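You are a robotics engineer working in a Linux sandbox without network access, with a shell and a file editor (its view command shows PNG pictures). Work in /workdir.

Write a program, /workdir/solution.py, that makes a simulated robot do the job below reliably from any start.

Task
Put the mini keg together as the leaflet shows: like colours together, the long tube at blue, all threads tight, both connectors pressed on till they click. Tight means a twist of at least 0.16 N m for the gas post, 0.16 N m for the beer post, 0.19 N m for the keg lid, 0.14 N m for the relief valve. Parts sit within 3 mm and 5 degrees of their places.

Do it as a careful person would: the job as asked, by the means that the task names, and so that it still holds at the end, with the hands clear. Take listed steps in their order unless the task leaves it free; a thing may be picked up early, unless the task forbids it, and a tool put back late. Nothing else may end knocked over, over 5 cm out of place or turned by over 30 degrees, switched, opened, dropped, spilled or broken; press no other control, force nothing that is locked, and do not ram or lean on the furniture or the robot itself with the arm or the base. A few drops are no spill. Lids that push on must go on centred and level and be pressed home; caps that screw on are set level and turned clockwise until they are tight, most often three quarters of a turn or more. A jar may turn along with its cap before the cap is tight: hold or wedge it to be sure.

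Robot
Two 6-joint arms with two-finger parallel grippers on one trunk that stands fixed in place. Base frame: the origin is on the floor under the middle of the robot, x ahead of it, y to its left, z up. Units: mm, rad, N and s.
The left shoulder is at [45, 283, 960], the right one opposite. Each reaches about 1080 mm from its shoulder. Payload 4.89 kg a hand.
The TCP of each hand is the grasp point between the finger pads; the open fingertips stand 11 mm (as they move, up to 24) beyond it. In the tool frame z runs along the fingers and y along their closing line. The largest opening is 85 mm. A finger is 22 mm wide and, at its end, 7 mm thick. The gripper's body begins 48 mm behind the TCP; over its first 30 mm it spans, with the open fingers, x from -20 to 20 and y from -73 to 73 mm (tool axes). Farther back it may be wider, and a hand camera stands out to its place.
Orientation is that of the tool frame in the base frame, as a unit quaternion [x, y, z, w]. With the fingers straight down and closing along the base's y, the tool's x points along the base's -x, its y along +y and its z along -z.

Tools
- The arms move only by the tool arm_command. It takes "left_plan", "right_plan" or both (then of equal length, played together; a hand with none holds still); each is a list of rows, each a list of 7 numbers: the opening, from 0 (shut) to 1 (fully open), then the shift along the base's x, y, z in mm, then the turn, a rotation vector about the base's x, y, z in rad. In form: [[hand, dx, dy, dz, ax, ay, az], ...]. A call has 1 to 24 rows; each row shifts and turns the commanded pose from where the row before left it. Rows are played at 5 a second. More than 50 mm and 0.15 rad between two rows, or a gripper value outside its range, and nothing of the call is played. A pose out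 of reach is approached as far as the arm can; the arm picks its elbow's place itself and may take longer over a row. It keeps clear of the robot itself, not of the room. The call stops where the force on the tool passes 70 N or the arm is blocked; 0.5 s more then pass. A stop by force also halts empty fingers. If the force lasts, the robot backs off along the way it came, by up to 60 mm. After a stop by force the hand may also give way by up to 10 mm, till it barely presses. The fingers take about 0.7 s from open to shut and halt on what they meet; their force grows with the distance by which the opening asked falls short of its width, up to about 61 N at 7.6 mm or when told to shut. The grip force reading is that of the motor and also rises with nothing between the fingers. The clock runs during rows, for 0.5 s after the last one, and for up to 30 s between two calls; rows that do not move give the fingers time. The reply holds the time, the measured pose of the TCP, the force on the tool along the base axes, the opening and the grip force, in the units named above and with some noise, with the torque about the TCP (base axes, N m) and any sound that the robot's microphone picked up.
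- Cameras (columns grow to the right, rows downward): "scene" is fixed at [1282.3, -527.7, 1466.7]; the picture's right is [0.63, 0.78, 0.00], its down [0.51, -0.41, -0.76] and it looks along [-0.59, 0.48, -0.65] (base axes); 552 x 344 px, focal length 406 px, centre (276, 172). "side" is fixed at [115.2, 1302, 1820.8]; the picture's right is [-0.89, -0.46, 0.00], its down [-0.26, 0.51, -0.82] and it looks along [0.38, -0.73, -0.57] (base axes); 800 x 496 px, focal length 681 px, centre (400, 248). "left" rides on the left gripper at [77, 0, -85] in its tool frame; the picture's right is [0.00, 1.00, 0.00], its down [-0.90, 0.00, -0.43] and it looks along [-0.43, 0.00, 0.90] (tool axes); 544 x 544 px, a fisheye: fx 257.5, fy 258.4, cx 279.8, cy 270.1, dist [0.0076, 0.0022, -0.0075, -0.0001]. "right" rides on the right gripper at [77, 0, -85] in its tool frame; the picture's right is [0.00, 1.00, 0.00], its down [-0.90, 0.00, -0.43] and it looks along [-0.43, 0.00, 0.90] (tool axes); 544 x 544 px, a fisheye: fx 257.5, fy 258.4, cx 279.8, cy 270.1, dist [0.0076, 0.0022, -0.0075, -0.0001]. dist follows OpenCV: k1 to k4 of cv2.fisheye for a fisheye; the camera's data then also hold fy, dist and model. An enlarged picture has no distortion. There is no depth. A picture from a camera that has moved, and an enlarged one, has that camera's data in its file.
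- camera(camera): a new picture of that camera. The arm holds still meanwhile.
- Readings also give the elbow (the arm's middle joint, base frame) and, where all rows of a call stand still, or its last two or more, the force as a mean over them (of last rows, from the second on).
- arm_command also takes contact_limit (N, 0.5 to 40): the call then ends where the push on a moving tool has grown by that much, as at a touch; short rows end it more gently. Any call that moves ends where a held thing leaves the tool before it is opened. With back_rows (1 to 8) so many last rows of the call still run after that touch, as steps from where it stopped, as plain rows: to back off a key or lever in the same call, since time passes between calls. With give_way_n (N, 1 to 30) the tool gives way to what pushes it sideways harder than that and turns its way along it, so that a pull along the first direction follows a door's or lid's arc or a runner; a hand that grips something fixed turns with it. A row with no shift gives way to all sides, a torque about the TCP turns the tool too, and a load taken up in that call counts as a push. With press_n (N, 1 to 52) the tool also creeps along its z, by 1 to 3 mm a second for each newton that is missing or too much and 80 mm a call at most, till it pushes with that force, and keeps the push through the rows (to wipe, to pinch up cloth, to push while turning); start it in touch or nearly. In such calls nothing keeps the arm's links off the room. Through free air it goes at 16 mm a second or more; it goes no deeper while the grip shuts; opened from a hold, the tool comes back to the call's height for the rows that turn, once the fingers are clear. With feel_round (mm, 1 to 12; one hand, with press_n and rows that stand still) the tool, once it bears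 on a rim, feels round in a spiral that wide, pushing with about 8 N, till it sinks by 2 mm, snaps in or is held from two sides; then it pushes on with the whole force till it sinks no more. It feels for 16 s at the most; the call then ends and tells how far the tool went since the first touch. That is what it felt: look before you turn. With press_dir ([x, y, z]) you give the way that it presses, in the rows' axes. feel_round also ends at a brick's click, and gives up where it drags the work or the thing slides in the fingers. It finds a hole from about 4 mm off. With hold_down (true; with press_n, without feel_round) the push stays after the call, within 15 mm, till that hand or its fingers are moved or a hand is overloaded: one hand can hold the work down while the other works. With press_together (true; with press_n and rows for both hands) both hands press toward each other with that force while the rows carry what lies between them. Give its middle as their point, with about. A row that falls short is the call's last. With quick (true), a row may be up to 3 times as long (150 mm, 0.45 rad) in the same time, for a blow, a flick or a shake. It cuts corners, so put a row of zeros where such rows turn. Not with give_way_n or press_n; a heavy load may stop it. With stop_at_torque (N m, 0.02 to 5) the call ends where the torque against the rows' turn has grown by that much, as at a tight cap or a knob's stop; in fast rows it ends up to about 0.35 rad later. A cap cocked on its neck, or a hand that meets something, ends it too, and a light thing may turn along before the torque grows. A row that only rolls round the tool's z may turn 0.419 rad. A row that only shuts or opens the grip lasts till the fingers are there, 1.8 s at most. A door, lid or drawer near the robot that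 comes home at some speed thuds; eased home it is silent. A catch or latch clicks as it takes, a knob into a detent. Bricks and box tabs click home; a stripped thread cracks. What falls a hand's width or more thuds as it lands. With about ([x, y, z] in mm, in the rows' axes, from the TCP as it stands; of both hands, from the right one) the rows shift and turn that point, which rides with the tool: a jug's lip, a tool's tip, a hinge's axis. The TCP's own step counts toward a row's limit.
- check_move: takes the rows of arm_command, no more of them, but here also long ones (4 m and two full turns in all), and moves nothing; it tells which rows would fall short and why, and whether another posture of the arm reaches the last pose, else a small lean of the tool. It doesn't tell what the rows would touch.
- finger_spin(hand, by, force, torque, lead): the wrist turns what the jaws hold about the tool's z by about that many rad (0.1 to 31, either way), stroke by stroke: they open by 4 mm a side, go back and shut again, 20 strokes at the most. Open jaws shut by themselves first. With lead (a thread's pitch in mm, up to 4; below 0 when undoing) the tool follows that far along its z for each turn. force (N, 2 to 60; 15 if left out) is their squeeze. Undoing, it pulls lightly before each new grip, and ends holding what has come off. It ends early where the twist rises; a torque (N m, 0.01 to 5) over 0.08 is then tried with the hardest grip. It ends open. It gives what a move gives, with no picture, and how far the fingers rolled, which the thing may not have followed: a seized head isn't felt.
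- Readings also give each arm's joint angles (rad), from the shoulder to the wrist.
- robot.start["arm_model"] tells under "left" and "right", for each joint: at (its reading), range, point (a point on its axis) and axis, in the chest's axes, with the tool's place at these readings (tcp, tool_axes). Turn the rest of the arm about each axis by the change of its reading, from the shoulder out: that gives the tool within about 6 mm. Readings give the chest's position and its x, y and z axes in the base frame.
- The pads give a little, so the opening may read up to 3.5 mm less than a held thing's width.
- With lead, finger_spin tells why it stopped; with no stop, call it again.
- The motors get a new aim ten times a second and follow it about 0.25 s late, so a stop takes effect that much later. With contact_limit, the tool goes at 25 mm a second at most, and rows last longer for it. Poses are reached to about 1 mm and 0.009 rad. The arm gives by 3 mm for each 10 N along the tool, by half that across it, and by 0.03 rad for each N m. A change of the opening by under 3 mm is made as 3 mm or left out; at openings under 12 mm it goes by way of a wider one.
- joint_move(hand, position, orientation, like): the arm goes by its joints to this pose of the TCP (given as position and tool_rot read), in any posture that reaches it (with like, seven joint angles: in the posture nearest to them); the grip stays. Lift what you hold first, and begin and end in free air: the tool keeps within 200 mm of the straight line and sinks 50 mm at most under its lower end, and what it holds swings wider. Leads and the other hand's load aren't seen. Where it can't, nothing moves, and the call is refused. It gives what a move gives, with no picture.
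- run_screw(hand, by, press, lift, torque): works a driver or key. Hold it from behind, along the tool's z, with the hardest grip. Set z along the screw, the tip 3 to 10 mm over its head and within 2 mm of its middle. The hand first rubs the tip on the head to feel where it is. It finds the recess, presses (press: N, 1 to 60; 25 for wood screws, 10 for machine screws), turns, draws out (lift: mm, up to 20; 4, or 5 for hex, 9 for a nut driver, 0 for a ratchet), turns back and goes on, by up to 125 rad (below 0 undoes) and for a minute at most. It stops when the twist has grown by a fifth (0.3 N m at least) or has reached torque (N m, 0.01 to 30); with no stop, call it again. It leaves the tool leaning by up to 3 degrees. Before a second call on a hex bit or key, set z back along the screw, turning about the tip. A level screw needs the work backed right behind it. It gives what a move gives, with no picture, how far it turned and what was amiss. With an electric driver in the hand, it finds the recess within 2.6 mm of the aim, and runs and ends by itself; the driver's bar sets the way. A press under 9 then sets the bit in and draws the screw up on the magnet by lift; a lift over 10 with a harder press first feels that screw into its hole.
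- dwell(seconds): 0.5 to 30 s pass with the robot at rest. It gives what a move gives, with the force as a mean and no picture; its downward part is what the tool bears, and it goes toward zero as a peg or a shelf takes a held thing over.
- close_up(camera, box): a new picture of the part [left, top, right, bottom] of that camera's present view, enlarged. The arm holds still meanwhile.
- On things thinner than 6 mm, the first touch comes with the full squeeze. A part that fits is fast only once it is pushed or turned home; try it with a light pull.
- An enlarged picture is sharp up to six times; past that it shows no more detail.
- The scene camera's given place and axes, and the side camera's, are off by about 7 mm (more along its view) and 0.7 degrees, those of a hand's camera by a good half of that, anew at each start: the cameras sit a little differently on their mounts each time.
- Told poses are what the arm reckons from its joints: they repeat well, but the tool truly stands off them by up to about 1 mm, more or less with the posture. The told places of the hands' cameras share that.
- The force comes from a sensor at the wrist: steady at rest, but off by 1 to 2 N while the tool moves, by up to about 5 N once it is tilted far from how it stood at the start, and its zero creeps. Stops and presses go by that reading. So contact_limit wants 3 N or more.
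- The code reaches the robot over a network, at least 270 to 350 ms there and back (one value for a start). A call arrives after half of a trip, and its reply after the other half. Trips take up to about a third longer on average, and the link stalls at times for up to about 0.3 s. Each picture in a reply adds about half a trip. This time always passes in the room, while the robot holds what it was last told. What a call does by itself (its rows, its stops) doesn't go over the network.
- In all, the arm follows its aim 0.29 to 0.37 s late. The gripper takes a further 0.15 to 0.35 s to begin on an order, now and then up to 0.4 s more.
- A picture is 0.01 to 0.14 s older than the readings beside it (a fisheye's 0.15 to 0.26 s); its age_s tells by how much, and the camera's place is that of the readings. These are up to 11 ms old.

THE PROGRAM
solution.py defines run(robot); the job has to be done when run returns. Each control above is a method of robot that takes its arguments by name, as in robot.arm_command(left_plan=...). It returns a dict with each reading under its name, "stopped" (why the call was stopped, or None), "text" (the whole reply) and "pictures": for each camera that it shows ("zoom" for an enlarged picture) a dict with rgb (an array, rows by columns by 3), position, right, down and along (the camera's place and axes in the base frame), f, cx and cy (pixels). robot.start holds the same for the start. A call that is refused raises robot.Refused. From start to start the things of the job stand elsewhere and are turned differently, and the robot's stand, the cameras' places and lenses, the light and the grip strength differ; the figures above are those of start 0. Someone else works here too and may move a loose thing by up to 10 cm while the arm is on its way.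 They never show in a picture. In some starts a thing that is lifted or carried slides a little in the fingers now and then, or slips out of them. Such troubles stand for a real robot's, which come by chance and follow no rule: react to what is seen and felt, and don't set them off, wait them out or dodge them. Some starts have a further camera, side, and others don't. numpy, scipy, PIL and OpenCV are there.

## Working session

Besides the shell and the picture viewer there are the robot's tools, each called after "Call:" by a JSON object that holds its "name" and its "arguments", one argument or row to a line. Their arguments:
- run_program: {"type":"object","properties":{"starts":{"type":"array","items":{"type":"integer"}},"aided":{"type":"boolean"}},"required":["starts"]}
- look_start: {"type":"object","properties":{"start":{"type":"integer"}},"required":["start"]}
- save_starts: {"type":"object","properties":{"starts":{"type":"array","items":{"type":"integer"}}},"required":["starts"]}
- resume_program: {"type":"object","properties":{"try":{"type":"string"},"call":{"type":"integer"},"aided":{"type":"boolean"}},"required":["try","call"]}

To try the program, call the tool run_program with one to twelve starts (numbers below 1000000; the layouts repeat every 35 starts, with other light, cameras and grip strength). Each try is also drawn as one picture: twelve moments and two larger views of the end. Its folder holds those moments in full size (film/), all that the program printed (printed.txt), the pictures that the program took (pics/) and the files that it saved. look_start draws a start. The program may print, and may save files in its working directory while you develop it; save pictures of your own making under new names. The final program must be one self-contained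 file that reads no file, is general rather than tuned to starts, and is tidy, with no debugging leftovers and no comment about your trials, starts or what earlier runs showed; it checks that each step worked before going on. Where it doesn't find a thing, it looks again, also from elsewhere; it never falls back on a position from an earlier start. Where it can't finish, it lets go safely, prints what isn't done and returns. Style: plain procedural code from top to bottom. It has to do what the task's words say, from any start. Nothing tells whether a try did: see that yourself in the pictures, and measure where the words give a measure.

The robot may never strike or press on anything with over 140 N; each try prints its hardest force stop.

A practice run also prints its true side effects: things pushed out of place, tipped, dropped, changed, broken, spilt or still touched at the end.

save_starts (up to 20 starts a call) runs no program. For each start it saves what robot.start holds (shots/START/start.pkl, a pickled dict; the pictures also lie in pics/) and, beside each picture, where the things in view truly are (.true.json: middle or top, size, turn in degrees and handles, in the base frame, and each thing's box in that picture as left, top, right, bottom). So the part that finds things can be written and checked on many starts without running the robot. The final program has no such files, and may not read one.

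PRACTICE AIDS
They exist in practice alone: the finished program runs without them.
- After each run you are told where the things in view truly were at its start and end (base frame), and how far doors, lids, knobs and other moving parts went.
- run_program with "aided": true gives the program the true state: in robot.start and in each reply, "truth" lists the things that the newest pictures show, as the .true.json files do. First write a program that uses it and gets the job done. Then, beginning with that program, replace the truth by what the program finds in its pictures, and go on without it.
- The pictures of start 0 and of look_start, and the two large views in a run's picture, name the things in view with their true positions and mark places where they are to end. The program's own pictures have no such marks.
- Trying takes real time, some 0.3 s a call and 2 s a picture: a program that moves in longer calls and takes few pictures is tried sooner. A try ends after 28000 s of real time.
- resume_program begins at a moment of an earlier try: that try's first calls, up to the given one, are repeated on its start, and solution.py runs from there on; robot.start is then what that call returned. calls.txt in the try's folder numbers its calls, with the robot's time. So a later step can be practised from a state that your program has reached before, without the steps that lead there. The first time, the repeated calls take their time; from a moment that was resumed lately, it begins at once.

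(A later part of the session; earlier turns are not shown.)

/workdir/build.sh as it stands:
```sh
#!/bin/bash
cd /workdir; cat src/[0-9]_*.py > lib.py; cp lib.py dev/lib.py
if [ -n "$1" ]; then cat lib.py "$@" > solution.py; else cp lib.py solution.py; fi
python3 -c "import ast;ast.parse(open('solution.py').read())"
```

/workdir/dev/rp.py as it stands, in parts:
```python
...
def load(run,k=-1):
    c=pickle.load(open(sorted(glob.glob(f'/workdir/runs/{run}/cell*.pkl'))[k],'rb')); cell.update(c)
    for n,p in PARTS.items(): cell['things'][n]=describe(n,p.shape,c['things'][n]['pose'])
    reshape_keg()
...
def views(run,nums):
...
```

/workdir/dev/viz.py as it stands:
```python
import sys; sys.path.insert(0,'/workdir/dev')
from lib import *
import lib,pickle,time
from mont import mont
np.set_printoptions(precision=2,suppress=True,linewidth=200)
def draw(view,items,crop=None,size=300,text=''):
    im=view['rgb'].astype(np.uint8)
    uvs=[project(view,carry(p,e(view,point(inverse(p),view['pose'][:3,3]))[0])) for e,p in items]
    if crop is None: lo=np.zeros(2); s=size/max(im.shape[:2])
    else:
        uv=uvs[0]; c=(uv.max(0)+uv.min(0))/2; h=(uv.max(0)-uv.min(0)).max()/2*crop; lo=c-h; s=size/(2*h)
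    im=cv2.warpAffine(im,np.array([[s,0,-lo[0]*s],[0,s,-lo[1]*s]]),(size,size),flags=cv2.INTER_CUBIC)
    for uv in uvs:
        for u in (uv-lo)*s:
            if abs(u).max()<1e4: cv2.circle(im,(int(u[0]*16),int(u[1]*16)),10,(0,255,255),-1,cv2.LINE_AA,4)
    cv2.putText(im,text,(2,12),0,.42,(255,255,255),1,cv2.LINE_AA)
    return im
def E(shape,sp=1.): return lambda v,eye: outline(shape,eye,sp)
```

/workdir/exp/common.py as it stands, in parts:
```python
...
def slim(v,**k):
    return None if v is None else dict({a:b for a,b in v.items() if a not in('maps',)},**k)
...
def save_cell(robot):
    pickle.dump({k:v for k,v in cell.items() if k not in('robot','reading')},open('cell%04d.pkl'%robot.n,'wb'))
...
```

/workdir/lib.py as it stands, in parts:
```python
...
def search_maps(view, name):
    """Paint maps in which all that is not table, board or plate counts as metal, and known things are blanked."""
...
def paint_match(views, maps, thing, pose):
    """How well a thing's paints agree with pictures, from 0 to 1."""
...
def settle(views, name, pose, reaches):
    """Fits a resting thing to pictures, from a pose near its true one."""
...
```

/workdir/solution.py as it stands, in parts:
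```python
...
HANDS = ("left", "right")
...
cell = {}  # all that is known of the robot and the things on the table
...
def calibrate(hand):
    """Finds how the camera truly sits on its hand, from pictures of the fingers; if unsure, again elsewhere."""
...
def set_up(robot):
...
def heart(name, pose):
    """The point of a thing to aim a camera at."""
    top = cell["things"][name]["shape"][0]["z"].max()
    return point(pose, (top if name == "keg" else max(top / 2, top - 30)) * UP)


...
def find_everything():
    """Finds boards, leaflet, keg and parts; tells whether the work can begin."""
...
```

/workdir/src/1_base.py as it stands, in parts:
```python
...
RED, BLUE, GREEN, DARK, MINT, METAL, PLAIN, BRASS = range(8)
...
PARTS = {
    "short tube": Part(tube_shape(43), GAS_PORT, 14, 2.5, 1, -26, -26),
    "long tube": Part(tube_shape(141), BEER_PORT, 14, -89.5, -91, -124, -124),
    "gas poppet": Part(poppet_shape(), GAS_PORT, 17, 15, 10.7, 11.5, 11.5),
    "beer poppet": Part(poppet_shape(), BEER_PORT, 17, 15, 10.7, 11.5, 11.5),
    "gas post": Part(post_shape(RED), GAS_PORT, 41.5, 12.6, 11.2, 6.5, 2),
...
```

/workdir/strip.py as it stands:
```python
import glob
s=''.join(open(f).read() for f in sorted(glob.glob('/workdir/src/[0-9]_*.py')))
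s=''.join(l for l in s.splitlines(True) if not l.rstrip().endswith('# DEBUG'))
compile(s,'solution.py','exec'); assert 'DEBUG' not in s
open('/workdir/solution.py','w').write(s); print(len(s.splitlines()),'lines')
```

View /workdir/runs/046_start174/film.png

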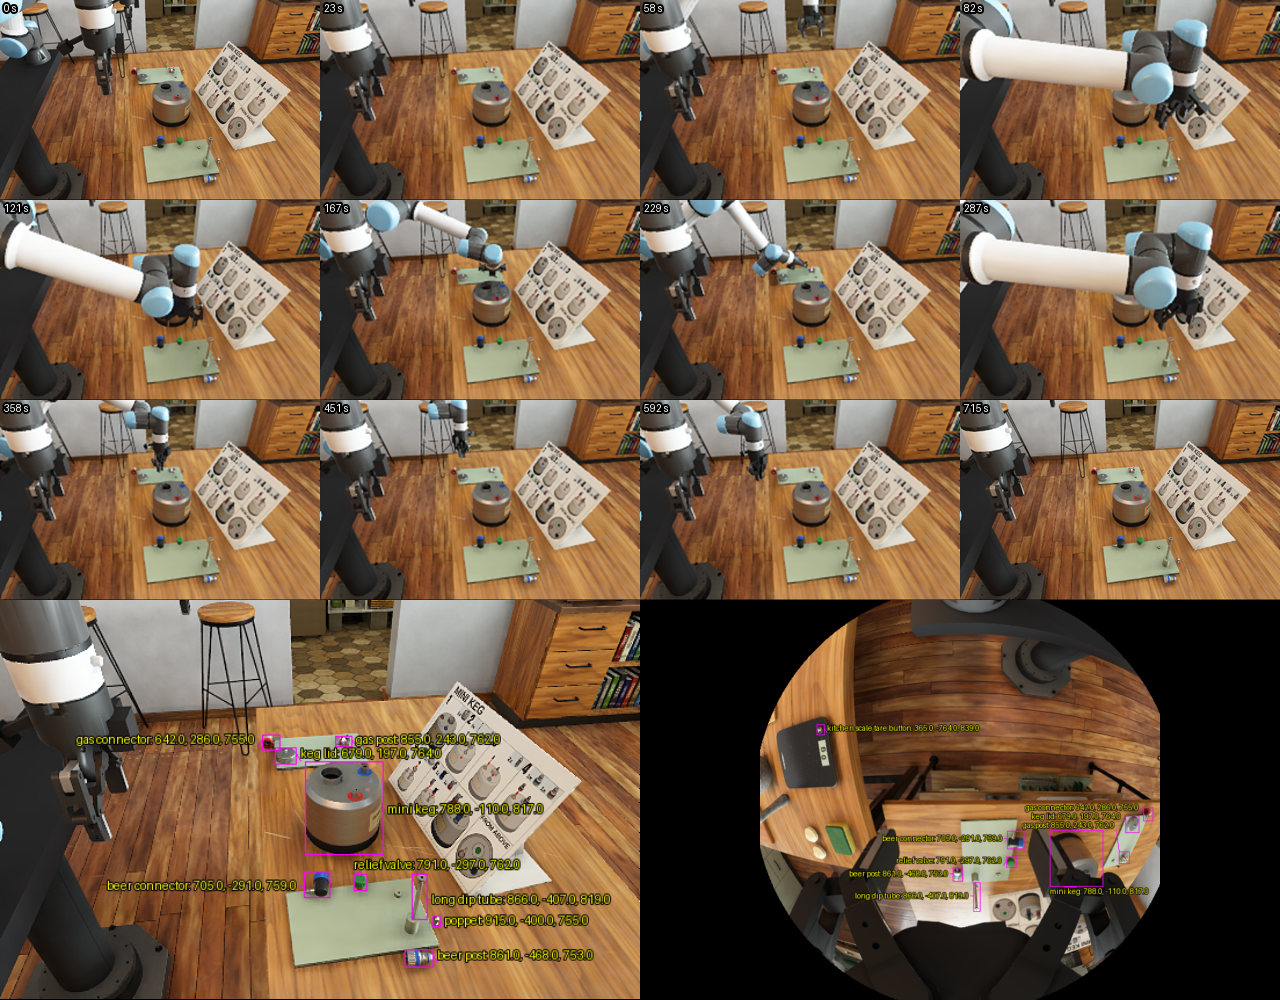

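```bash
cd /workdir; python3 - <<'E'
import glob,json,numpy as np,cv2
fs=sorted(glob.glob('runs/046_start174/pics/*_zoom.png'))
T=[]
for f in fs[4:34]:
    j=json.load(open(f[:-3]+'json')); p=np.array(j['position']); a=np.array(j['along']); 
    t=p+a*(760-p[2])/a[2]
    im=cv2.resize(cv2.imread(f),(250,250)); cv2.putText(im,f[-12:-9]+' %d,%d'%tuple(t[:2]),(3,14),0,.45,(0,255,255),1); T.append(im)
cv2.imwrite('pics/m174.png',np.vstack([np.hstack(T[i:i+6]) for i in range(0,30,6)]))
print(list(j))
E
cat dev/rp.py
```

```text
['position', 'right', 'down', 'along', 'f', 'cx', 'cy', 'age_s']
# offline replay: load(run[,cellno]) ; views(run,[pic numbers]) ; shown(run,P,lo,hi) -> numbers
from viz import *
import json,glob,os,re
def load(run,k=-1):
    c=pickle.load(open(sorted(glob.glob(f'/workdir/runs/{run}/cell*.pkl'))[k],'rb')); cell.update(c)
    for n,p in PARTS.items(): cell['things'][n]=describe(n,p.shape,c['things'][n]['pose'])
    reshape_keg()
def index(run):
    fs=sorted(int(os.path.basename(f).split('_')[0]) for f in glob.glob(f'/workdir/runs/{run}/pics/*zoom.png')); w={'l':85,'r':85}; L=[]
    for l in open(f'/workdir/runs/{run}/calls.log'):
        m=re.search(r' ([lr]) x\d+ .* w([\d.]+)',l)
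        if m: w[m[1]]=float(m[2])
        m=re.search(r'^(\d+) close {camera: (\w+)',l)
        if m: L.append((m[2],w[m[2][0]],int(m[1])))
    return dict(zip(fs,L))
def views(run,nums):
    I=index(run); V=[]
    for n in nums:
        hand,w,_=I[n]; j=json.load(open(f'/workdir/runs/{run}/pics/{n:03d}_zoom.json')); j['rgb']=cv2.imread(f'/workdir/runs/{run}/pics/{n:03d}_zoom.png')[...,::-1]
        T=camera_pose(j); T[:3,:3]=Rotation.from_matrix(T[:3,:3]).as_matrix(); T=T@inverse(CAMERA_MOUNT)
        cell['reading']={hand+'_position':T[:3,3],hand+'_tool_rot':Rotation.from_matrix(T[:3,:3]).as_quat(),hand+'_gripper_width':w}
        class R: close_up=staticmethod(lambda **k:{'pictures':{'zoom':j}})
        cell['robot']=R; V.append(dict(snapshot(hand,T[:3,3],50),n=n))
    return V
def shown(run,P,lo=0,hi=9999):
    out=[]
    for n in index(run):
        j=json.load(open(f'/workdir/runs/{run}/pics/{n:03d}_zoom.json')); q=point(inverse(camera_pose(j)),P); u=q[:2]/q[2]*j['f']+(j['cx'],j['cy'])
        if lo<=n<=hi and q[2]>0 and (u>20).all() and (u<520).all(): out.append((n,int(272*length(q)/j['f'])))
    return out
def show(V,n,P,size=300,cols=5):
    if os.path.exists('/workdir/pics/m.png'): os.remove('/workdir/pics/m.png')
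    mont('/workdir/pics/m.png',[draw(v,[(E(cell['things'][n]['shape'],2),p) for p in P],None,size,str(v['n'])) for v in V],cols)
```

View /workdir/pics/m174.png

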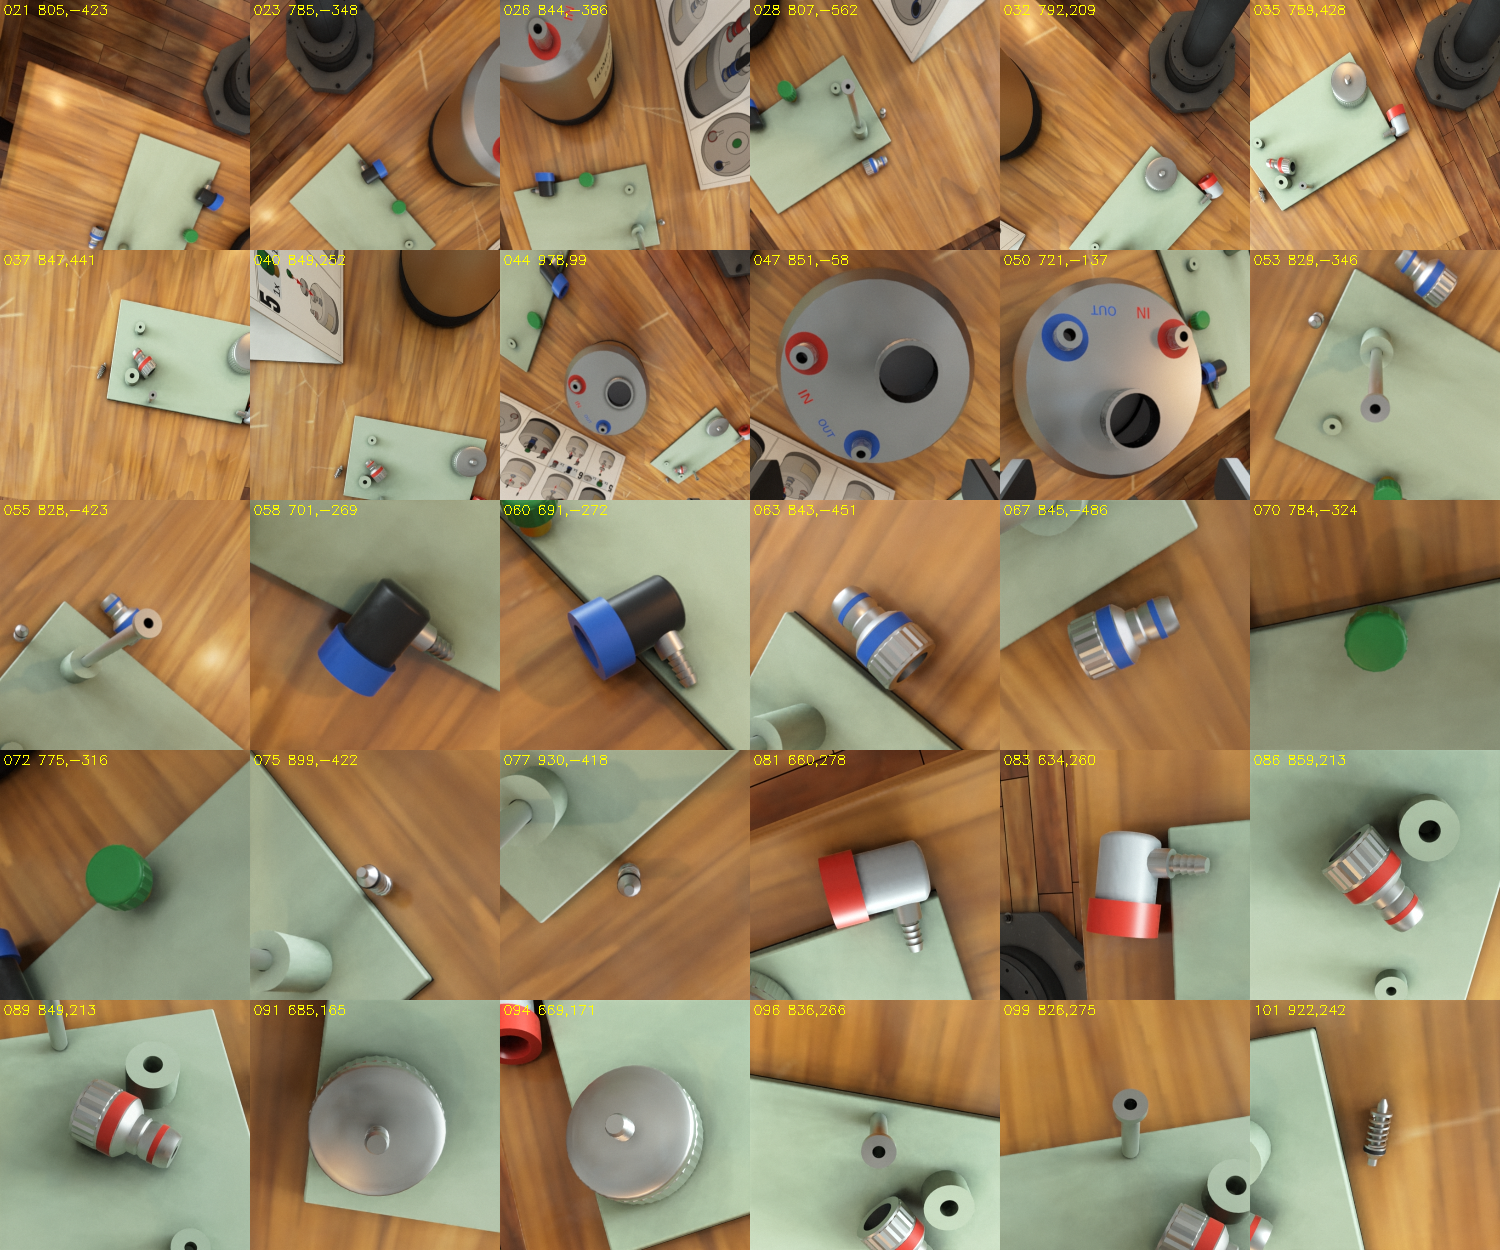

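```bash
cd /workdir; cat > exp/r8.py <<'E'

def main(robot):
    set_up(robot)
    for hand in HANDS: calibrate(hand)
    global search
    plain=search
    def search(views,name,near,radius):
        if name=='long tube': pickle.dump(([slim(v) for v in views],near,radius,{k:v for k,v in cell.items() if k not in('robot','reading')}),open('s%04d.pkl'%robot.n,'wb'))
        found=plain(views,name,near,radius)
        if name=='long tube': print('  SEARCH',robot.n,[(round(float(s),3),heart(name,p).round()) for s,p in found[:3]])
        return found
    find_everything(); save_cell(robot)
E
./build.sh exp/common.py exp/r8.py
```

```text
(no output)
```

Call:
{"name": "run_program", "arguments": {
  "starts": [174],
  "aided": true
}}

```text
start 174: the program ran to its end; ended at 197 s after 80 calls; force stops 0; side effects: none; picture: runs/047_start174/film.png
truly, at the start (base frame, mm): mini keg middle [788.0, -110.0, 817.0], turned 66.0 degrees; short dip tube middle [831.0, 301.0, 770.0], turned -100.0 degrees; poppet middle [927.0, 264.0, 745.0], turned 160.0 degrees; long dip tube middle [866.0, -407.0, 819.0], turned -89.0 degrees; poppet middle [915.0, -400.0, 755.0], turned -131.0 degrees; gas post middle [855.0, 243.0, 762.0], turned -129.0 degrees; gas connector middle [642.0, 286.0, 755.0], turned 124.0 degrees; beer post middle [861.0, -468.0, 753.0], turned -96.0 degrees; beer connector middle [705.0, -291.0, 759.0], turned 175.0 degrees; keg lid middle [679.0, 197.0, 764.0], turned 39.0 degrees; relief valve middle [791.0, -297.0, 762.0], turned -44.0 degrees; gas fitting board middle [780.0, 230.0, 753.0], turned -90.0 degrees; beer fitting board middle [775.0, -369.0, 762.0], turned -89.0 degrees
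truly, at the end (base frame, mm): mini keg middle [788.0, -110.0, 817.0], turned 66.0 degrees; short dip tube middle [831.0, 301.0, 770.0], turned -100.0 degrees; poppet middle [927.0, 264.0, 745.0], turned 160.0 degrees; long dip tube middle [866.0, -407.0, 819.0], turned -89.0 degrees; poppet middle [915.0, -400.0, 755.0], turned -131.0 degrees; gas post middle [855.0, 243.0, 762.0], turned -129.0 degrees; gas connector middle [642.0, 286.0, 755.0], turned 124.0 degrees; beer post middle [861.0, -468.0, 753.0], turned -96.0 degrees; beer connector middle [705.0, -291.0, 759.0], turned 175.0 degrees; keg lid middle [679.0, 197.0, 764.0], turned 39.0 degrees; relief valve middle [791.0, -297.0, 762.0], turned -44.0 degrees; gas fitting board middle [780.0, 230.0, 753.0], turned -90.0 degrees; mini keg leaflet middle [1068.0, -131.0, 873.0], turned -82.0 degrees; kitchen scale tare button middle [365.0, -764.0, 839.0], slid to -0.0 (shut 0.0, open 2.0)
truly, parts that move: kitchen scale tare button slides from 0 (shut) to 2 (open) mm: -0 at the start, -0 to -0 on the way, -0 at the end
```

```bash
cd /workdir; python3 strip.py; cat runs/047_start174/log.txt | cut -c1-200; sed -n 1,75p src/2_fit.py
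```

```text
2348 lines
  calibrated left 0.45
  calibrated right 0.4
  leaflet 0.31 [12.68 -4.49 -0.  ] 0.045
  inspect keg [np.float64(0.31), np.float64(0.08), np.float64(0.06)] 0.32 [ 788.57 -110.95  879.84] 2.2
  SEARCH 42 [(0.19, array([ 866., -408.,  859.])), (0.029, array([ 874., -471.,  759.])), (0.027, array([ 852., -477.,  751.]))]
  inspect long tube [np.float64(0.19), np.float64(0.03), np.float64(0.03)] 0.27 [ 865.71 -408.    859.24] -0.8
  inspect beer connector [np.float64(0.21), np.float64(0.01)] 0.27 [ 714.   -292.76  761.64] -0.4
  inspect beer post [np.float64(0.36), np.float64(0.04)] 0.4 [ 861.31 -469.21  751.9 ] -1.9
  inspect valve [np.float64(0.43)] 0.48 [ 791.7  -297.98  761.4 ] -0.6
  inspect beer poppet [np.float64(0.27), np.float64(0.04), np.float64(0.0)] 0.35 [ 915.15 -400.86  753.86] -0.7
  inspect gas connector [np.float64(0.27)] 0.32 [632.22 287.5  753.59] -1.0
  inspect gas post [np.float64(0.36), np.float64(0.02)] 0.42 [854.57 243.89 759.73] -3.1
  inspect lid [np.float64(0.22)] 0.29 [678.58 197.27 762.97] -1.4
  inspect short tube [np.float64(0.26), np.float64(0.03), np.float64(0.03)] 0.36 [830.67 301.43 769.82] -0.7
  inspect gas poppet [np.float64(0.24), np.float64(0.05)] 0.34 [926.23 264.71 743.45] -1.5


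# ---------------------------------------------------------------- pictures

def camera_pose(picture):
    pose = frame(picture["position"])
    pose[:3, :3] = np.stack([picture["right"], picture["down"], picture["along"]], axis=1)
    return pose


def hues(rgb):
    """Warmth (red over green) and yellowness (green over blue), which shade hardly changes."""
    return -np.diff(np.log(rgb.astype(np.float32) + 12), axis=-1)


def paint_maps(rgb, cast):
    """How much each pixel looks like each paint, from 0 to 255."""
    smooth = cv2.GaussianBlur(rgb.astype(np.float32), (0, 0), 0.8)
    warm, yellow = np.moveaxis(hues(smooth) - np.float32(cast), -1, 0)
    light = smooth.max(axis=2)
    maps = np.zeros((METAL + 1,) + light.shape, np.float32)
    maps[RED] = ramp(warm - yellow, 0.3, 0.6) * ramp(warm, 0.45, 0.7)
    maps[BLUE] = ramp(-warm - yellow, 0.3, 0.6)
    maps[GREEN] = ramp(-warm, 0.2, 0.4) * ramp(yellow, 0.1, 0.3)
    maps[DARK] = ramp(light / np.percentile(light[::4, ::4], 70), 0.5, 0.3)
    maps[MINT] = ramp(warm, 0.08, 0.02) * ramp(warm, -0.3, -0.2) * ramp(yellow - warm, 0.11, 0.18)
    maps[METAL] = ramp(abs(warm + yellow), 0.62, 0.38) * (1 - maps[MINT]) * (1 - maps[GREEN])
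    return (255 * maps).astype(np.uint8)


def make_view(picture, pose, cast=(0, 0)):
    rgb = np.ascontiguousarray(picture["rgb"], np.uint8)
    return {"rgb": rgb, "maps": paint_maps(rgb, cast), "cast": cast, "pose": pose, "dist": picture.get("dist"),
            "focal": np.array([picture["f"], picture.get("fy", picture["f"])]),
            "centre": np.array([picture["cx"], picture["cy"]]) - 0.5, "free": np.ones(rgb.shape[:2], np.uint8)}


def project(view, points):
    local = (points - view["pose"][:3, 3]) @ view["pose"][:3, :3]
    if view["dist"] is None:
        flat = local[..., :2] / np.maximum(local[..., 2:], 1.0)
    else:
        angle = np.arctan2(length(local[..., :2]), local[..., 2])[..., None]
        flat = unit(local[..., :2]) * angle * np.polyval([*view["dist"][::-1], 1], np.minimum(angle, 1.3) ** 2)
    return flat * view["focal"] + view["centre"]


def pixels_per_mm(view, place):
    return view["focal"][0] / length(place - view["pose"][:3, 3])


def blot(image, view, centres, radii, value):
    """Paints balls into an image as a camera without distortion sees them."""
    depths = (centres - view["pose"][:3, 3]) @ view["pose"][:3, 2]
    discs = np.column_stack([project(view, centres), radii * view["focal"][0] / np.maximum(depths, 1)])
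    for column, row, radius in np.rint(discs[(depths > 20) & (abs(discs).max(axis=1) < 2000)]).astype(int).tolist():
        cv2.circle(image, (column, row), radius, value, -1)


def sample(image, pixels):
    """An image's values at a 2D array of pixels; zero outside it."""
    return cv2.remap(image, pixels.astype(np.float32), None, cv2.INTER_LINEAR)


def sample_blurred(image, pixels, blur):
    """Like sample, from a softened image."""
    size = np.array(image.shape[1::-1])
    low = np.clip(pixels.min(axis=(0, 1)) - 3 * blur - 1, 0, size - 2).astype(int)
    high = np.clip(pixels.max(axis=(0, 1)) + 3 * blur + 2, low + 2, size).astype(int)
    patch = image[low[1]:high[1], low[0]:high[0]].astype(np.float32)
    return cv2.remap(cv2.GaussianBlur(patch, (0, 0), blur), (pixels - low).astype(np.float32), None,
                     cv2.INTER_LINEAR, borderMode=cv2.BORDER_REPLICATE)


# ---------------------------------------------------------------- fitting shapes to pictures
```

```bash
cd /workdir; python3 - <<'E'
import glob,json,numpy as np,cv2
fs=sorted(glob.glob('runs/046_start174/pics/*_zoom.png')); print(len(fs))
T=[]
for f in fs[34:76]:
    j=json.load(open(f[:-3]+'json')); p=np.array(j['position']); a=np.array(j['along']); 
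    t=p+a*(760-p[2])/a[2]
    im=cv2.resize(cv2.imread(f),(215,215)); cv2.putText(im,f[-12:-9]+' %d,%d'%tuple(t[:2]),(3,14),0,.45,(0,255,255),1); T.append(im)
cv2.imwrite('pics/m174b.png',np.vstack([np.hstack(T[i:i+7]) for i in range(0,42,7)]))
E
```

```text
133
```

View /workdir/pics/m174b.png

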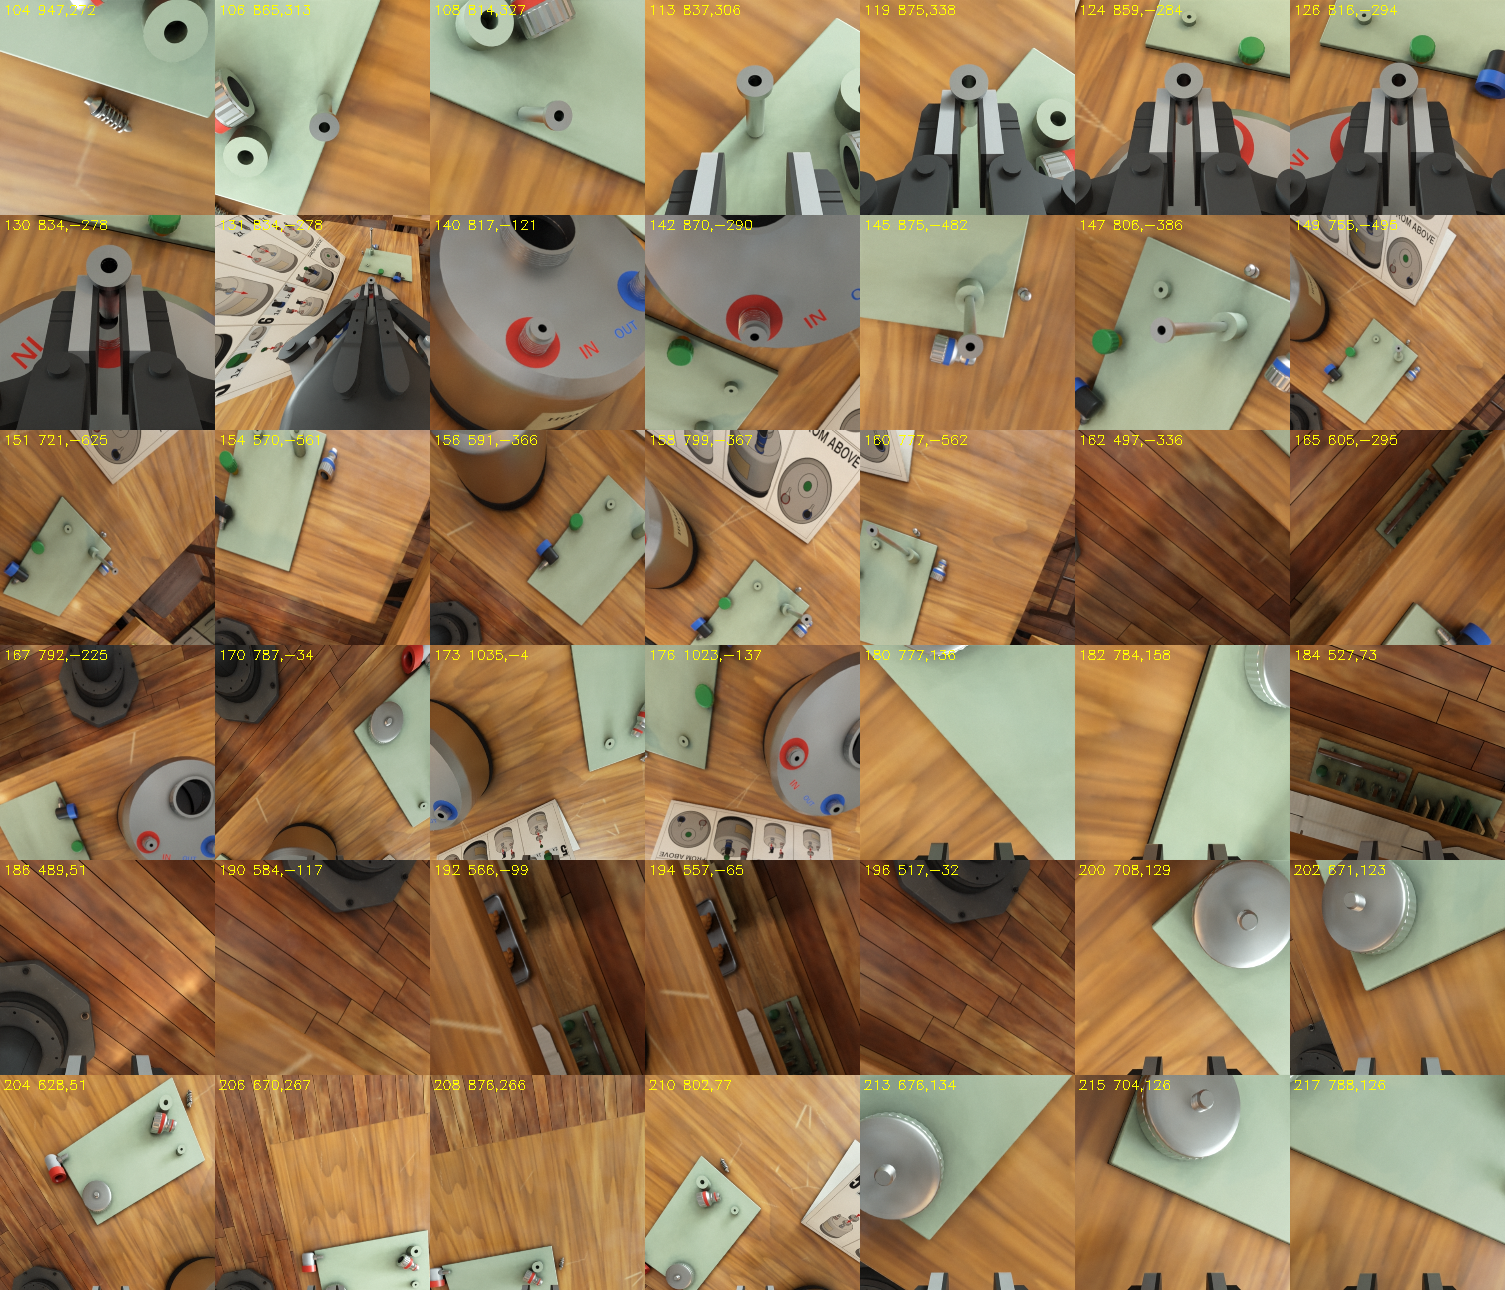

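```bash
cd /workdir; ./build.sh; python3 strip.py; cat > dev/x1.py <<'E'
from rp import *
import rp
run='046_start174'
load('047_start174')
c=pickle.load(open(sorted(glob.glob('/workdir/runs/047_start174/cell*.pkl'))[-1],'rb'))
for n in PARTS: cell['things'][n]['last seen']=c['things'][n]['last seen']
rp.index=lambda run:{n:('right',85,0) for n in range(999)}
n='long tube'; th=cell['things'][n]; P=th['pose']
for nums in((53,55),(145,147)):
    V=views(run,nums); th['pose']=P
    f=search(V,n,heart(n,P),78); maps=[search_maps(v,n) for v in V]
    print(nums,[(round(s,3),heart(n,p).round()) for s,p in f[:3]],settle(V,n,f[0][1],(1.5,.7))[1],'true pose: paint',paint_match(V,maps,th,P),'edge',settle(V,n,P,(4,2))[1])
    im=np.hstack([np.hstack([cv2.resize(v['rgb'][...,::-1],(380,380)),cv2.resize(cv2.cvtColor((m[METAL]*255).astype(np.uint8),cv2.COLOR_GRAY2BGR),(380,380))]) for v,m in zip(V,maps)])
    cv2.imwrite('/workdir/pics/x%d.png'%nums[0],im)
E
cd dev; export OMP_NUM_THREADS=1 OPENBLAS_NUM_THREADS=1; python3 x1.py; cat m1.py; grep -n "last seen" ../src/*.py | cut -c1-170; grep -n "^def look" -A42 ../src/3_robot.py | cut -d- -f2-
```

```text
2348 lines
(53, 55) [(np.float64(0.113), array([ 864., -408.,  859.])), (np.float64(0.01), array([ 855., -385.,  759.])), (np.float64(0.009), array([ 850., -387.,  780.]))] 0.2628323624398718 true pose: paint 0.31833027022842575 edge 0.24452990336675215
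(145, 147) [(np.float64(0.115), array([ 864., -408.,  859.])), (np.float64(0.011), array([ 845., -379.,  779.])), (np.float64(0.01), array([ 838., -367.,  762.]))] 0.21580127984558622 true pose: paint 0.43973129718830434 edge 0.21087286917376824
# margins of the acceptance thresholds over runs
import glob,re,collections,sys,numpy as np
D=collections.defaultdict(list); F={"gas connector":.75,"lid":.8}
for f in sorted(glob.glob('/workdir/runs/0*_start*/log.txt')):
    r=f.split('/')[3]
    if int(r[:3])<32 or int(r[:3]) in(33,34,35): continue
    s=r.split('start')[1]
    for l in open(f):
        m=re.match(r'\s+inspect (.+?) \[(?:np.float\d+\()?([\d.]+).*?\] ([\d.]+)',l)
        if m: D['inspect(.38) '+m[1].replace('gas pop','pop').replace('beer pop','pop')].append(((float(m[2])+float(m[3]))/F.get(m[1],1),s))
        m=re.match(r'\s+still there (.+?) ([\d.]+) ([\d.]+)',l)
        if m and float(m[3])>=.2: D['still(.15)'].append((float(m[2])/F.get(m[1],1),s+m[1][:1]+m[1].split()[-1][:3]))
        m=re.match(r'\s+in hand (.+?) ([\d.]+) ([\d.]+)',l)
        if m: D['hand(.12)'].append((max(float(m[2]),float(m[3]))/F.get(m[1],1),s+m[1][:1]+m[1].split()[-1][:3]))
        m=re.match(r'\s+keg ([\d.]+)',l)
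        if m: D['sight keg(.15)'].append((float(m[1]),s))
        m=re.match(r'\s+KEG LOST ([\d.]+)',l)
        if m: D['seat keg(.2)'].append((float(m[1]),s))
        m=re.match(r'\s+calibrated \w+ ([\d.]+)',l)
        if m: D['calib(.33)'].append((float(m[1]),s))
        m=re.match(r'\s+leaflet ([\d.]+)',l)
        if m: D['leaflet(.18)'].append((float(m[1]),s))
        m=re.match(r'\s+on seat (.+?) ([\d.]+) \[.*?\] ([\d.]+)',l)
        if m: D['seat keg(.2)'].append((float(m[2]),s)); D['seat(.185) '+(m[1] if 'conn' in m[1] else m[1].split()[-1])].append((float(m[3])/F.get(m[1],1),s))
for k in sorted(D):
    v=sorted(D[k]); print(k,len(v),'med %.2f |'%np.median([x for x,_ in v]),' '.join('%.2f:%s'%x for x in v[:11]).replace('0.','.'))
../src/3_robot.py:96:    """Points on all that stands on the table, but for some things. A missing part counts where it was last seen."""
../src/3_robot.py:99:        pose = thing["last seen"] if thing["pose"] is None else thing["pose"]
../src/3_robot.py:410:            "clarity": FAINT.get(name, 1), "pose": pose, "last seen": pose, "askew": False,
../src/4_find.py:353:    return thing["last seen"] is not None and length(carry(pose - thing["last seen"], thing["cloud"])).max() < 6
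../src/4_find.py:373:                thing["pose"] = thing["last seen"] = pose if name == "keg" else at_rest(name, pose)
../src/4_find.py:433:        thing["pose"] = thing["last seen"] = poses[scores.argmax()]
../src/4_find.py:485:    cell["things"]["long tube"]["last seen"] = holder
../src/7_seat.py:116:    keg["last seen"] = keg["pose"]
../src/7_seat.py:118:        keg["pose"] = keg["last seen"]
../src/9_run.py:10:    """The other loose parts that were last seen within reach of a spot, nearest first."""
../src/9_run.py:38:    back = length((spot - heart(name, thing["last seen"]))[:2]) < 20
../src/9_run.py:39:    thing.update({"pose": thing["last seen"] if back else None, "lost at": np.append(spot[:2], support(spot))})
389:def look(hand, target, distance, radius, others=(), slant=20 * DEG):
    """Pictures a point from above, at a slant and from another side than the other views; None if it can't."""
    def wish(ways):
        price = abs(np.arccos(-ways[:, 2]) - slant)
        for view in others:
            price += 2 * np.maximum(2 * slant - length(ways - unit(target - view["pose"][:3, 3])), 0)
        return price

    for pose in itertools.islice(viewpoints(hand, target, distance, wish), 4):
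        if travel(hand, pose, rest=2):
            return snapshot(hand, target, radius)
    return None


def nearest_hand(place):
    return min(HANDS, key=lambda hand: length(place - shoulder(hand)))


def describe(name, shape, pose=None):
    cloud = np.concatenate([skin([body], 5 if body["r"].max() > 50 else 2)[0] for body in shape])
    return {"kind": name.split()[-1], "shape": shape, "cloud": cloud, "marks": paint_marks(shape),
            "clarity": FAINT.get(name, 1), "pose": pose, "last seen": pose, "askew": False,
            "failed": [], "not at": [], "put at": []}


def set_up(robot):
    things = {name: describe(name, part.shape) for name, part in PARTS.items()}
    things["keg"] = describe("keg", keg_shape())
    cell.update(robot=robot, reading=robot.start, boards=[], fixtures=[], things=things, fitted={}, held=None,
                knocks=0, keg_doubts=0, opening={hand: WIDEST for hand in HANDS},
                mount={hand: CAMERA_MOUNT for hand in HANDS}, cast={hand: np.zeros(2) for hand in HANDS},
                lens={hand: make_view(robot.start["pictures"][hand], None) for hand in HANDS})
    cell["aim"] = {hand: tool_pose(hand) for hand in HANDS}
```

```bash
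cd /workdir; cat > dev/m7.py <<'E'
# inspect sums: at places where the part is confirmed (an accepted inspect within 4 mm in that run) and elsewhere
import glob,re,collections,numpy as np
T=collections.defaultdict(list); Fa=collections.defaultdict(list); F={"gas connector":.75,"lid":.8}
for f in sorted(glob.glob('/workdir/runs/0*_start*/log.txt')):
    r=f.split('/')[3]
    if int(r[:3])<32: continue
    s=r.split('start')[1]; L=[]
    for l in open(f):
        m=re.match(r'\s+inspect (.+?) \[(?:np.float\d+\()?([\d.]+).*?\] ([\d.]+) \[(.*?)\]',l)
        if m: L.append((m[1],(float(m[2])+float(m[3]))/F.get(m[1],1),np.array(m[4].split(),float),float(m[2]),float(m[3])))
    for n,v,p,a,b in L:
        true=any(n==n2 and v2>.4 and np.linalg.norm(p-p2)<4 for n2,v2,p2,_,_ in L)
        (T if true else Fa)[n.split()[-1] if 'pop' in n or 'post' in n else n].append((v,s,b))
for k in sorted(T):
    v=sorted(T[k]); print(k,len(v),'med %.2f | low'%np.median([x[0] for x in v]),' '.join('%.2f:%s'%x[:2] for x in v[:9]).replace('0.','.'))
    v=sorted(Fa[k],reverse=True); print('     other',len(v),' '.join('%.2f:%s'%x[:2] for x in v[:14]).replace('0.','.'))
E
python3 dev/m7.py; sed -n 70,170p src/9_run.py
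```

```text
beer connector 218 med 0.63 | low .47:104 .47:147 .48:136 .48:174 .48:37 .49:142 .50:170 .51:147 .52:100
     other 0 
gas connector 220 med 0.69 | low .40:63 .40:73 .41:58 .44:73 .45:105 .45:58 .45:63 .47:63 .48:170
     other 0 
keg 227 med 0.67 | low .19:52 .26:52 .33:143 .33:143 .34:143 .35:143 .36:143 .36:52 .38:52
     other 13 .40:152 .39:67 .32:145 .23:52 .23:52 .22:52 .22:52 .22:52 .21:52 .20:52 .19:52 .19:52 .18:52
lid 246 med 0.61 | low .28:72 .29:72 .35:88 .38:52 .41:52 .41:72 .44:117 .45:117 .45:156
     other 37 .40:88 .40:86 .40:72 .37:88 .37:114 .36:72 .36:52 .35:88 .35:88 .35:72 .35:114 .34:88 .34:88 .34:72
long tube 262 med 0.55 | low .35:138 .36:103 .37:86 .40:100 .40:73 .41:73 .41:73 .41:75 .42:100
     other 51 .40:86 .39:73 .38:58 .37:84 .37:73 .37:58 .36:86 .36:86 .36:58 .35:76 .35:73 .33:75 .33:58 .32:58
poppet 537 med 0.60 | low .40:109 .41:71 .42:100 .42:72 .43:141 .44:72 .44:160 .45:132 .45:50
     other 71 .38:73 .38:155 .36:75 .36:123 .36:112 .35:58 .35:165 .35:112 .34:71 .34:75 .34:73 .34:71 .33:73 .33:42
post 463 med 0.79 | low .41:31 .43:52 .49:136 .50:52 .53:136 .53:149 .53:157 .54:151 .56:116
     other 1 .32:77
short tube 241 med 0.64 | low .34:52 .48:120 .48:141 .48:31 .48:42 .49:120 .49:50 .50:123 .50:50
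     other 17 .37:52 .35:134 .32:52 .31:155 .30:134 .26:52 .26:52 .25:50 .23:134 .23:52 .22:52 .21:52 .21:134 .20:52
valve 230 med 0.94 | low .57:145 .59:107 .62:140 .65:52 .69:104 .69:147 .69:70 .72:157 .73:121
     other 4 .37:145 .22:79 .21:79 .18:79

def deliver(name):
    """One attempt to bring a part from where it lies onto its seat; tells whether to look for it there.

    A post that did not go on is first put down again, as it may have upset its poppet.
    """
    thing = cell["things"][name]
    print(name, cell["robot"].n, cell["reading"]["time_s"])  # DEBUG
    tries = 2 if thing["kind"] != "post" else 0 if thing["askew"] else 1
    if not thing["askew"]:
        locate(name)
    plan = plan_pick(name, 10) or plan_pick(name, 4)
    if plan is None:
        make_room(name)
        return thing["askew"]
    hand, tool, grip, suits = plan
    print("  plan", hand, round(grip["tilt"] / DEG), grip["width"], round(grip["price"], 1), suits)  # DEBUG
    taken = take(name, hand, tool, grip)
    if not taken:
        print("  TAKE FAILED")  # DEBUG
        thing["failed"].append((hand, grip["tilt"]))
    if not cell["held"]:
        check_neighbours(name, heart(name, thing["pose"]))
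        return thing["askew"]
    thing["askew"] = False
    for _ in range(tries if taken and suits else 0):
        if holds(hand, thing["width"]) and set_on_seat(hand, name):
            let_go(hand)
            return True
        print("  SET FAILED")  # DEBUG
    return set_aside(name)


def reshape_keg():
    shape = keg_shape()
    for name, (height, yaw) in cell["fitted"].items():
        on_keg = frame(PARTS[name].port + height * UP, yaw * UP)
        shape += [dict(body, pose=on_keg @ body["pose"]) for body in PARTS[name].shape]
    cell["things"]["keg"] = describe("keg", shape, cell["things"]["keg"]["pose"])


def attach(name, height, yaw):
    """Counts a part on its seat as a piece of the keg."""
    cell["fitted"][name] = height, yaw
    cell["things"][name]["pose"] = None
    reshape_keg()


def detach(name):
    """Counts a part on its seat as a thing of its own; gives its height and its yaw."""
    height, yaw = cell["fitted"].pop(name)
    cell["things"][name]["pose"] = seat_pose(name, height) @ about(2, yaw)
    reshape_keg()
    return height, yaw


def check_seat(name, lowest, leans=()):
    """Looks for a part on its seat, down to some height; gives its height, its offset, its lean and its yaw, or None."""
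    port, last = PARTS[name].port, inverse(seat_pose(name, 0)) @ cell["things"][name]["pose"]
    heights = np.arange(lowest, max(last[2, 3], lowest + 3) + 1, 3)
    trials = [frame(port + (lowest + 4) * UP, revolve(circle(8), angle, 0)) for angle in leans]
    trials.append(frame(port + np.outer(heights, UP)))
    pose = see_on_seat(name, np.concatenate(trials) @ about(2, turn_between(np.eye(4), last)[2]), frame(port + lowest * UP))
    if pose is None:
        return None
    return pose[2, 3] - PLATE, length((heart(name, pose) - port)[:2]), lean(pose), turn_between(np.eye(4), pose)[2]


def rests_squarely(name):
    """Tells whether a part rests squarely on its seat, and notes how it is."""
    thing, part = cell["things"][name], PARTS[name]
    seen = check_seat(name, part.loose, () if thing["kind"] == "tube" else (10 * DEG, 22 * DEG))
    if not seen:
        print("  NOT SEEN", name)  # DEBUG
        thing["askew"] = False
        note_lost(name, seat_pose(name, 0))
        return False
    height, offset, tilt, yaw = seen
    thing["askew"] = height > part.safe or offset > 3.5 or tilt > 9 * DEG
    thing["askew"] and print("  ASKEW", name)  # DEBUG
    if not thing["askew"]:
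        attach(name, part.loose if abs(height - part.loose) < 1.8 else height, yaw)
    return not thing["askew"]


def bring(name):
    """Brings a part onto its seat; before a post goes on, sees that its poppet still stands."""
    thing, poppet = cell["things"][name], name.replace("post", "poppet")
    for _ in range(12):
        if not thing["askew"]:
            draw_keg_near()
            if thing["kind"] == "post":
                detach(poppet)
                if not rests_squarely(poppet):
                    bring(poppet)
        if deliver(name) and rests_squarely(name):
            save_cell(cell["robot"])  # DEBUG
            return
    raise GivingUp(f"the {name} could not be set on its seat")
```

```bash
cd /workdir; for r in 172 173 176 180 182; do echo $r $(grep finger_spin runs/046_start$r/calls.txt | cut -d' ' -f1) $(tail -1 runs/046_start$r/calls.txt); done; grep -n "SLIPPED" -B14 -A10 src/7_seat.py src/6_handle.py | cut -d- -f3- | cut -c1-150; python3 - <<'E'
import glob,json,numpy as np
for r in(180,182):
    o=[]
    for f in sorted(glob.glob(f'/workdir/runs/046_start{r}/pics/*_zoom.json'),key=lambda f:int(f.split('/')[-1].split('_')[0])):
        j=json.load(open(f)); n=int(f.split('/')[-1].split('_')[0])
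        if j['position'][2]>1030 and j['f']<700: o.append(n)
    print(r,'wide views',o)
E
```

```text
172 419 460 532 597 759 2031.5 s arm_command
173 453 505 572 641 805 2084.4 s arm_command
176 373 414 483 550 692 1808.6 s arm_command
180 558 599 679 750 886 2219.3 s arm_command
182 552 595 665 730 907 2271.7 s arm_command
    """
    thing = cell["things"][name]
    known = squared(thing["grip"])
    pinch = point(known, point(inverse(known), (0, 0, fingertip(thing["width"]) - 5)) * UP)
    match, grip = fit_in_jaws(views, thing, known, pinch, 0.7)
    first = match  # DEBUG
    slips = grid((-4, 0, 4), [0], (-4, 0, 4), [0], np.arange(-3, 4) * 0.035 if name == "long tube" else [0], [0])
    others = [fit_in_jaws(views[-1:], thing, trial, pinch, 1.5)
              for trial in frame(pinch + slips[:, :3], slips[:, 3:]) @ frame(-pinch) @ known]
    slipped = max(others, key=lambda found: found[0] - 0.004 * length(found[1][:3, 3] - grip[:3, 3]))
    slipped = fit_in_jaws(views, thing, slipped[1], pinch, 0.7)
    has_slid = slipped[0] > (1.2 if name == "long tube" else 1.35) * match
    if has_slid:
        match, grip = slipped
src/6_handle.py:140:        print("  SLIPPED")  # DEBUG
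    if thing["kind"] == "tube" and not tip_hidden(thing, grip_tilt(grip)):
        grip = find_tip(views, thing["shape"], grip)
    print("  in hand", name, round(first, 2), round(slipped[0], 2), grip[:3, 3] - known[:3, 3], turn_between(known, grip) / DEG, (turn_between(known, 
    [keep("grip " + name, dict(view, known=known), thing["shape"], grip) for view in views]  # DEBUG
    if match < 0.12 * thing["clarity"]:
        return False
    thing["grip"] = grip
    held_truth(name)  # DEBUG
    return not (has_slid and thing["kind"] in ("poppet", "valve"))

180 wide views [5, 8, 13, 17, 20, 22, 25, 27, 31, 34, 36, 39, 41, 44, 46, 118, 121, 123, 127, 154, 157, 159, 161, 187, 189, 191, 193, 320, 323, 326, 329, 361, 363, 365, 367, 387, 389, 391, 393, 404, 406, 413, 416, 418, 422, 442, 444, 446, 448, 483, 548, 550, 554, 592, 609, 652, 718, 720, 795, 808, 861, 863, 867, 880, 910, 912, 916, 929]
182 wide views [5, 8, 13, 17, 20, 22, 25, 27, 31, 34, 36, 39, 41, 44, 46, 119, 122, 124, 128, 168, 170, 173, 175, 204, 207, 209, 211, 251, 254, 276, 327, 330, 332, 335, 353, 355, 357, 359, 391, 394, 396, 398, 434, 489, 545, 547, 551, 583, 585, 589, 603, 649, 775, 786, 854, 856, 860, 871, 905, 907, 911, 923, 949, 960, 962]
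```

```bash
cd /workdir; python3 - <<'E'
import glob,json,numpy as np,cv2
T=[]
for r,rs in((180,((104,131),(140,165),(305,335))),(182,((108,132),(152,178)))):
    for f in sorted(glob.glob(f'runs/046_start{r}/pics/*_zoom.png')):
        n=int(f.split('/')[-1].split('_')[0])
        if any(a<=n<=b for a,b in rs):
            im=cv2.resize(cv2.imread(f),(165,165)); cv2.putText(im,f'{r}:{n}',(3,14),0,.45,(0,255,255),1); T.append(im)
while len(T)%9: T.append(T[0]*0)
cv2.imwrite('pics/m180.png',np.vstack([np.hstack(T[i:i+9]) for i in range(0,len(T),9)]))
E
```

```text
(no output)
```

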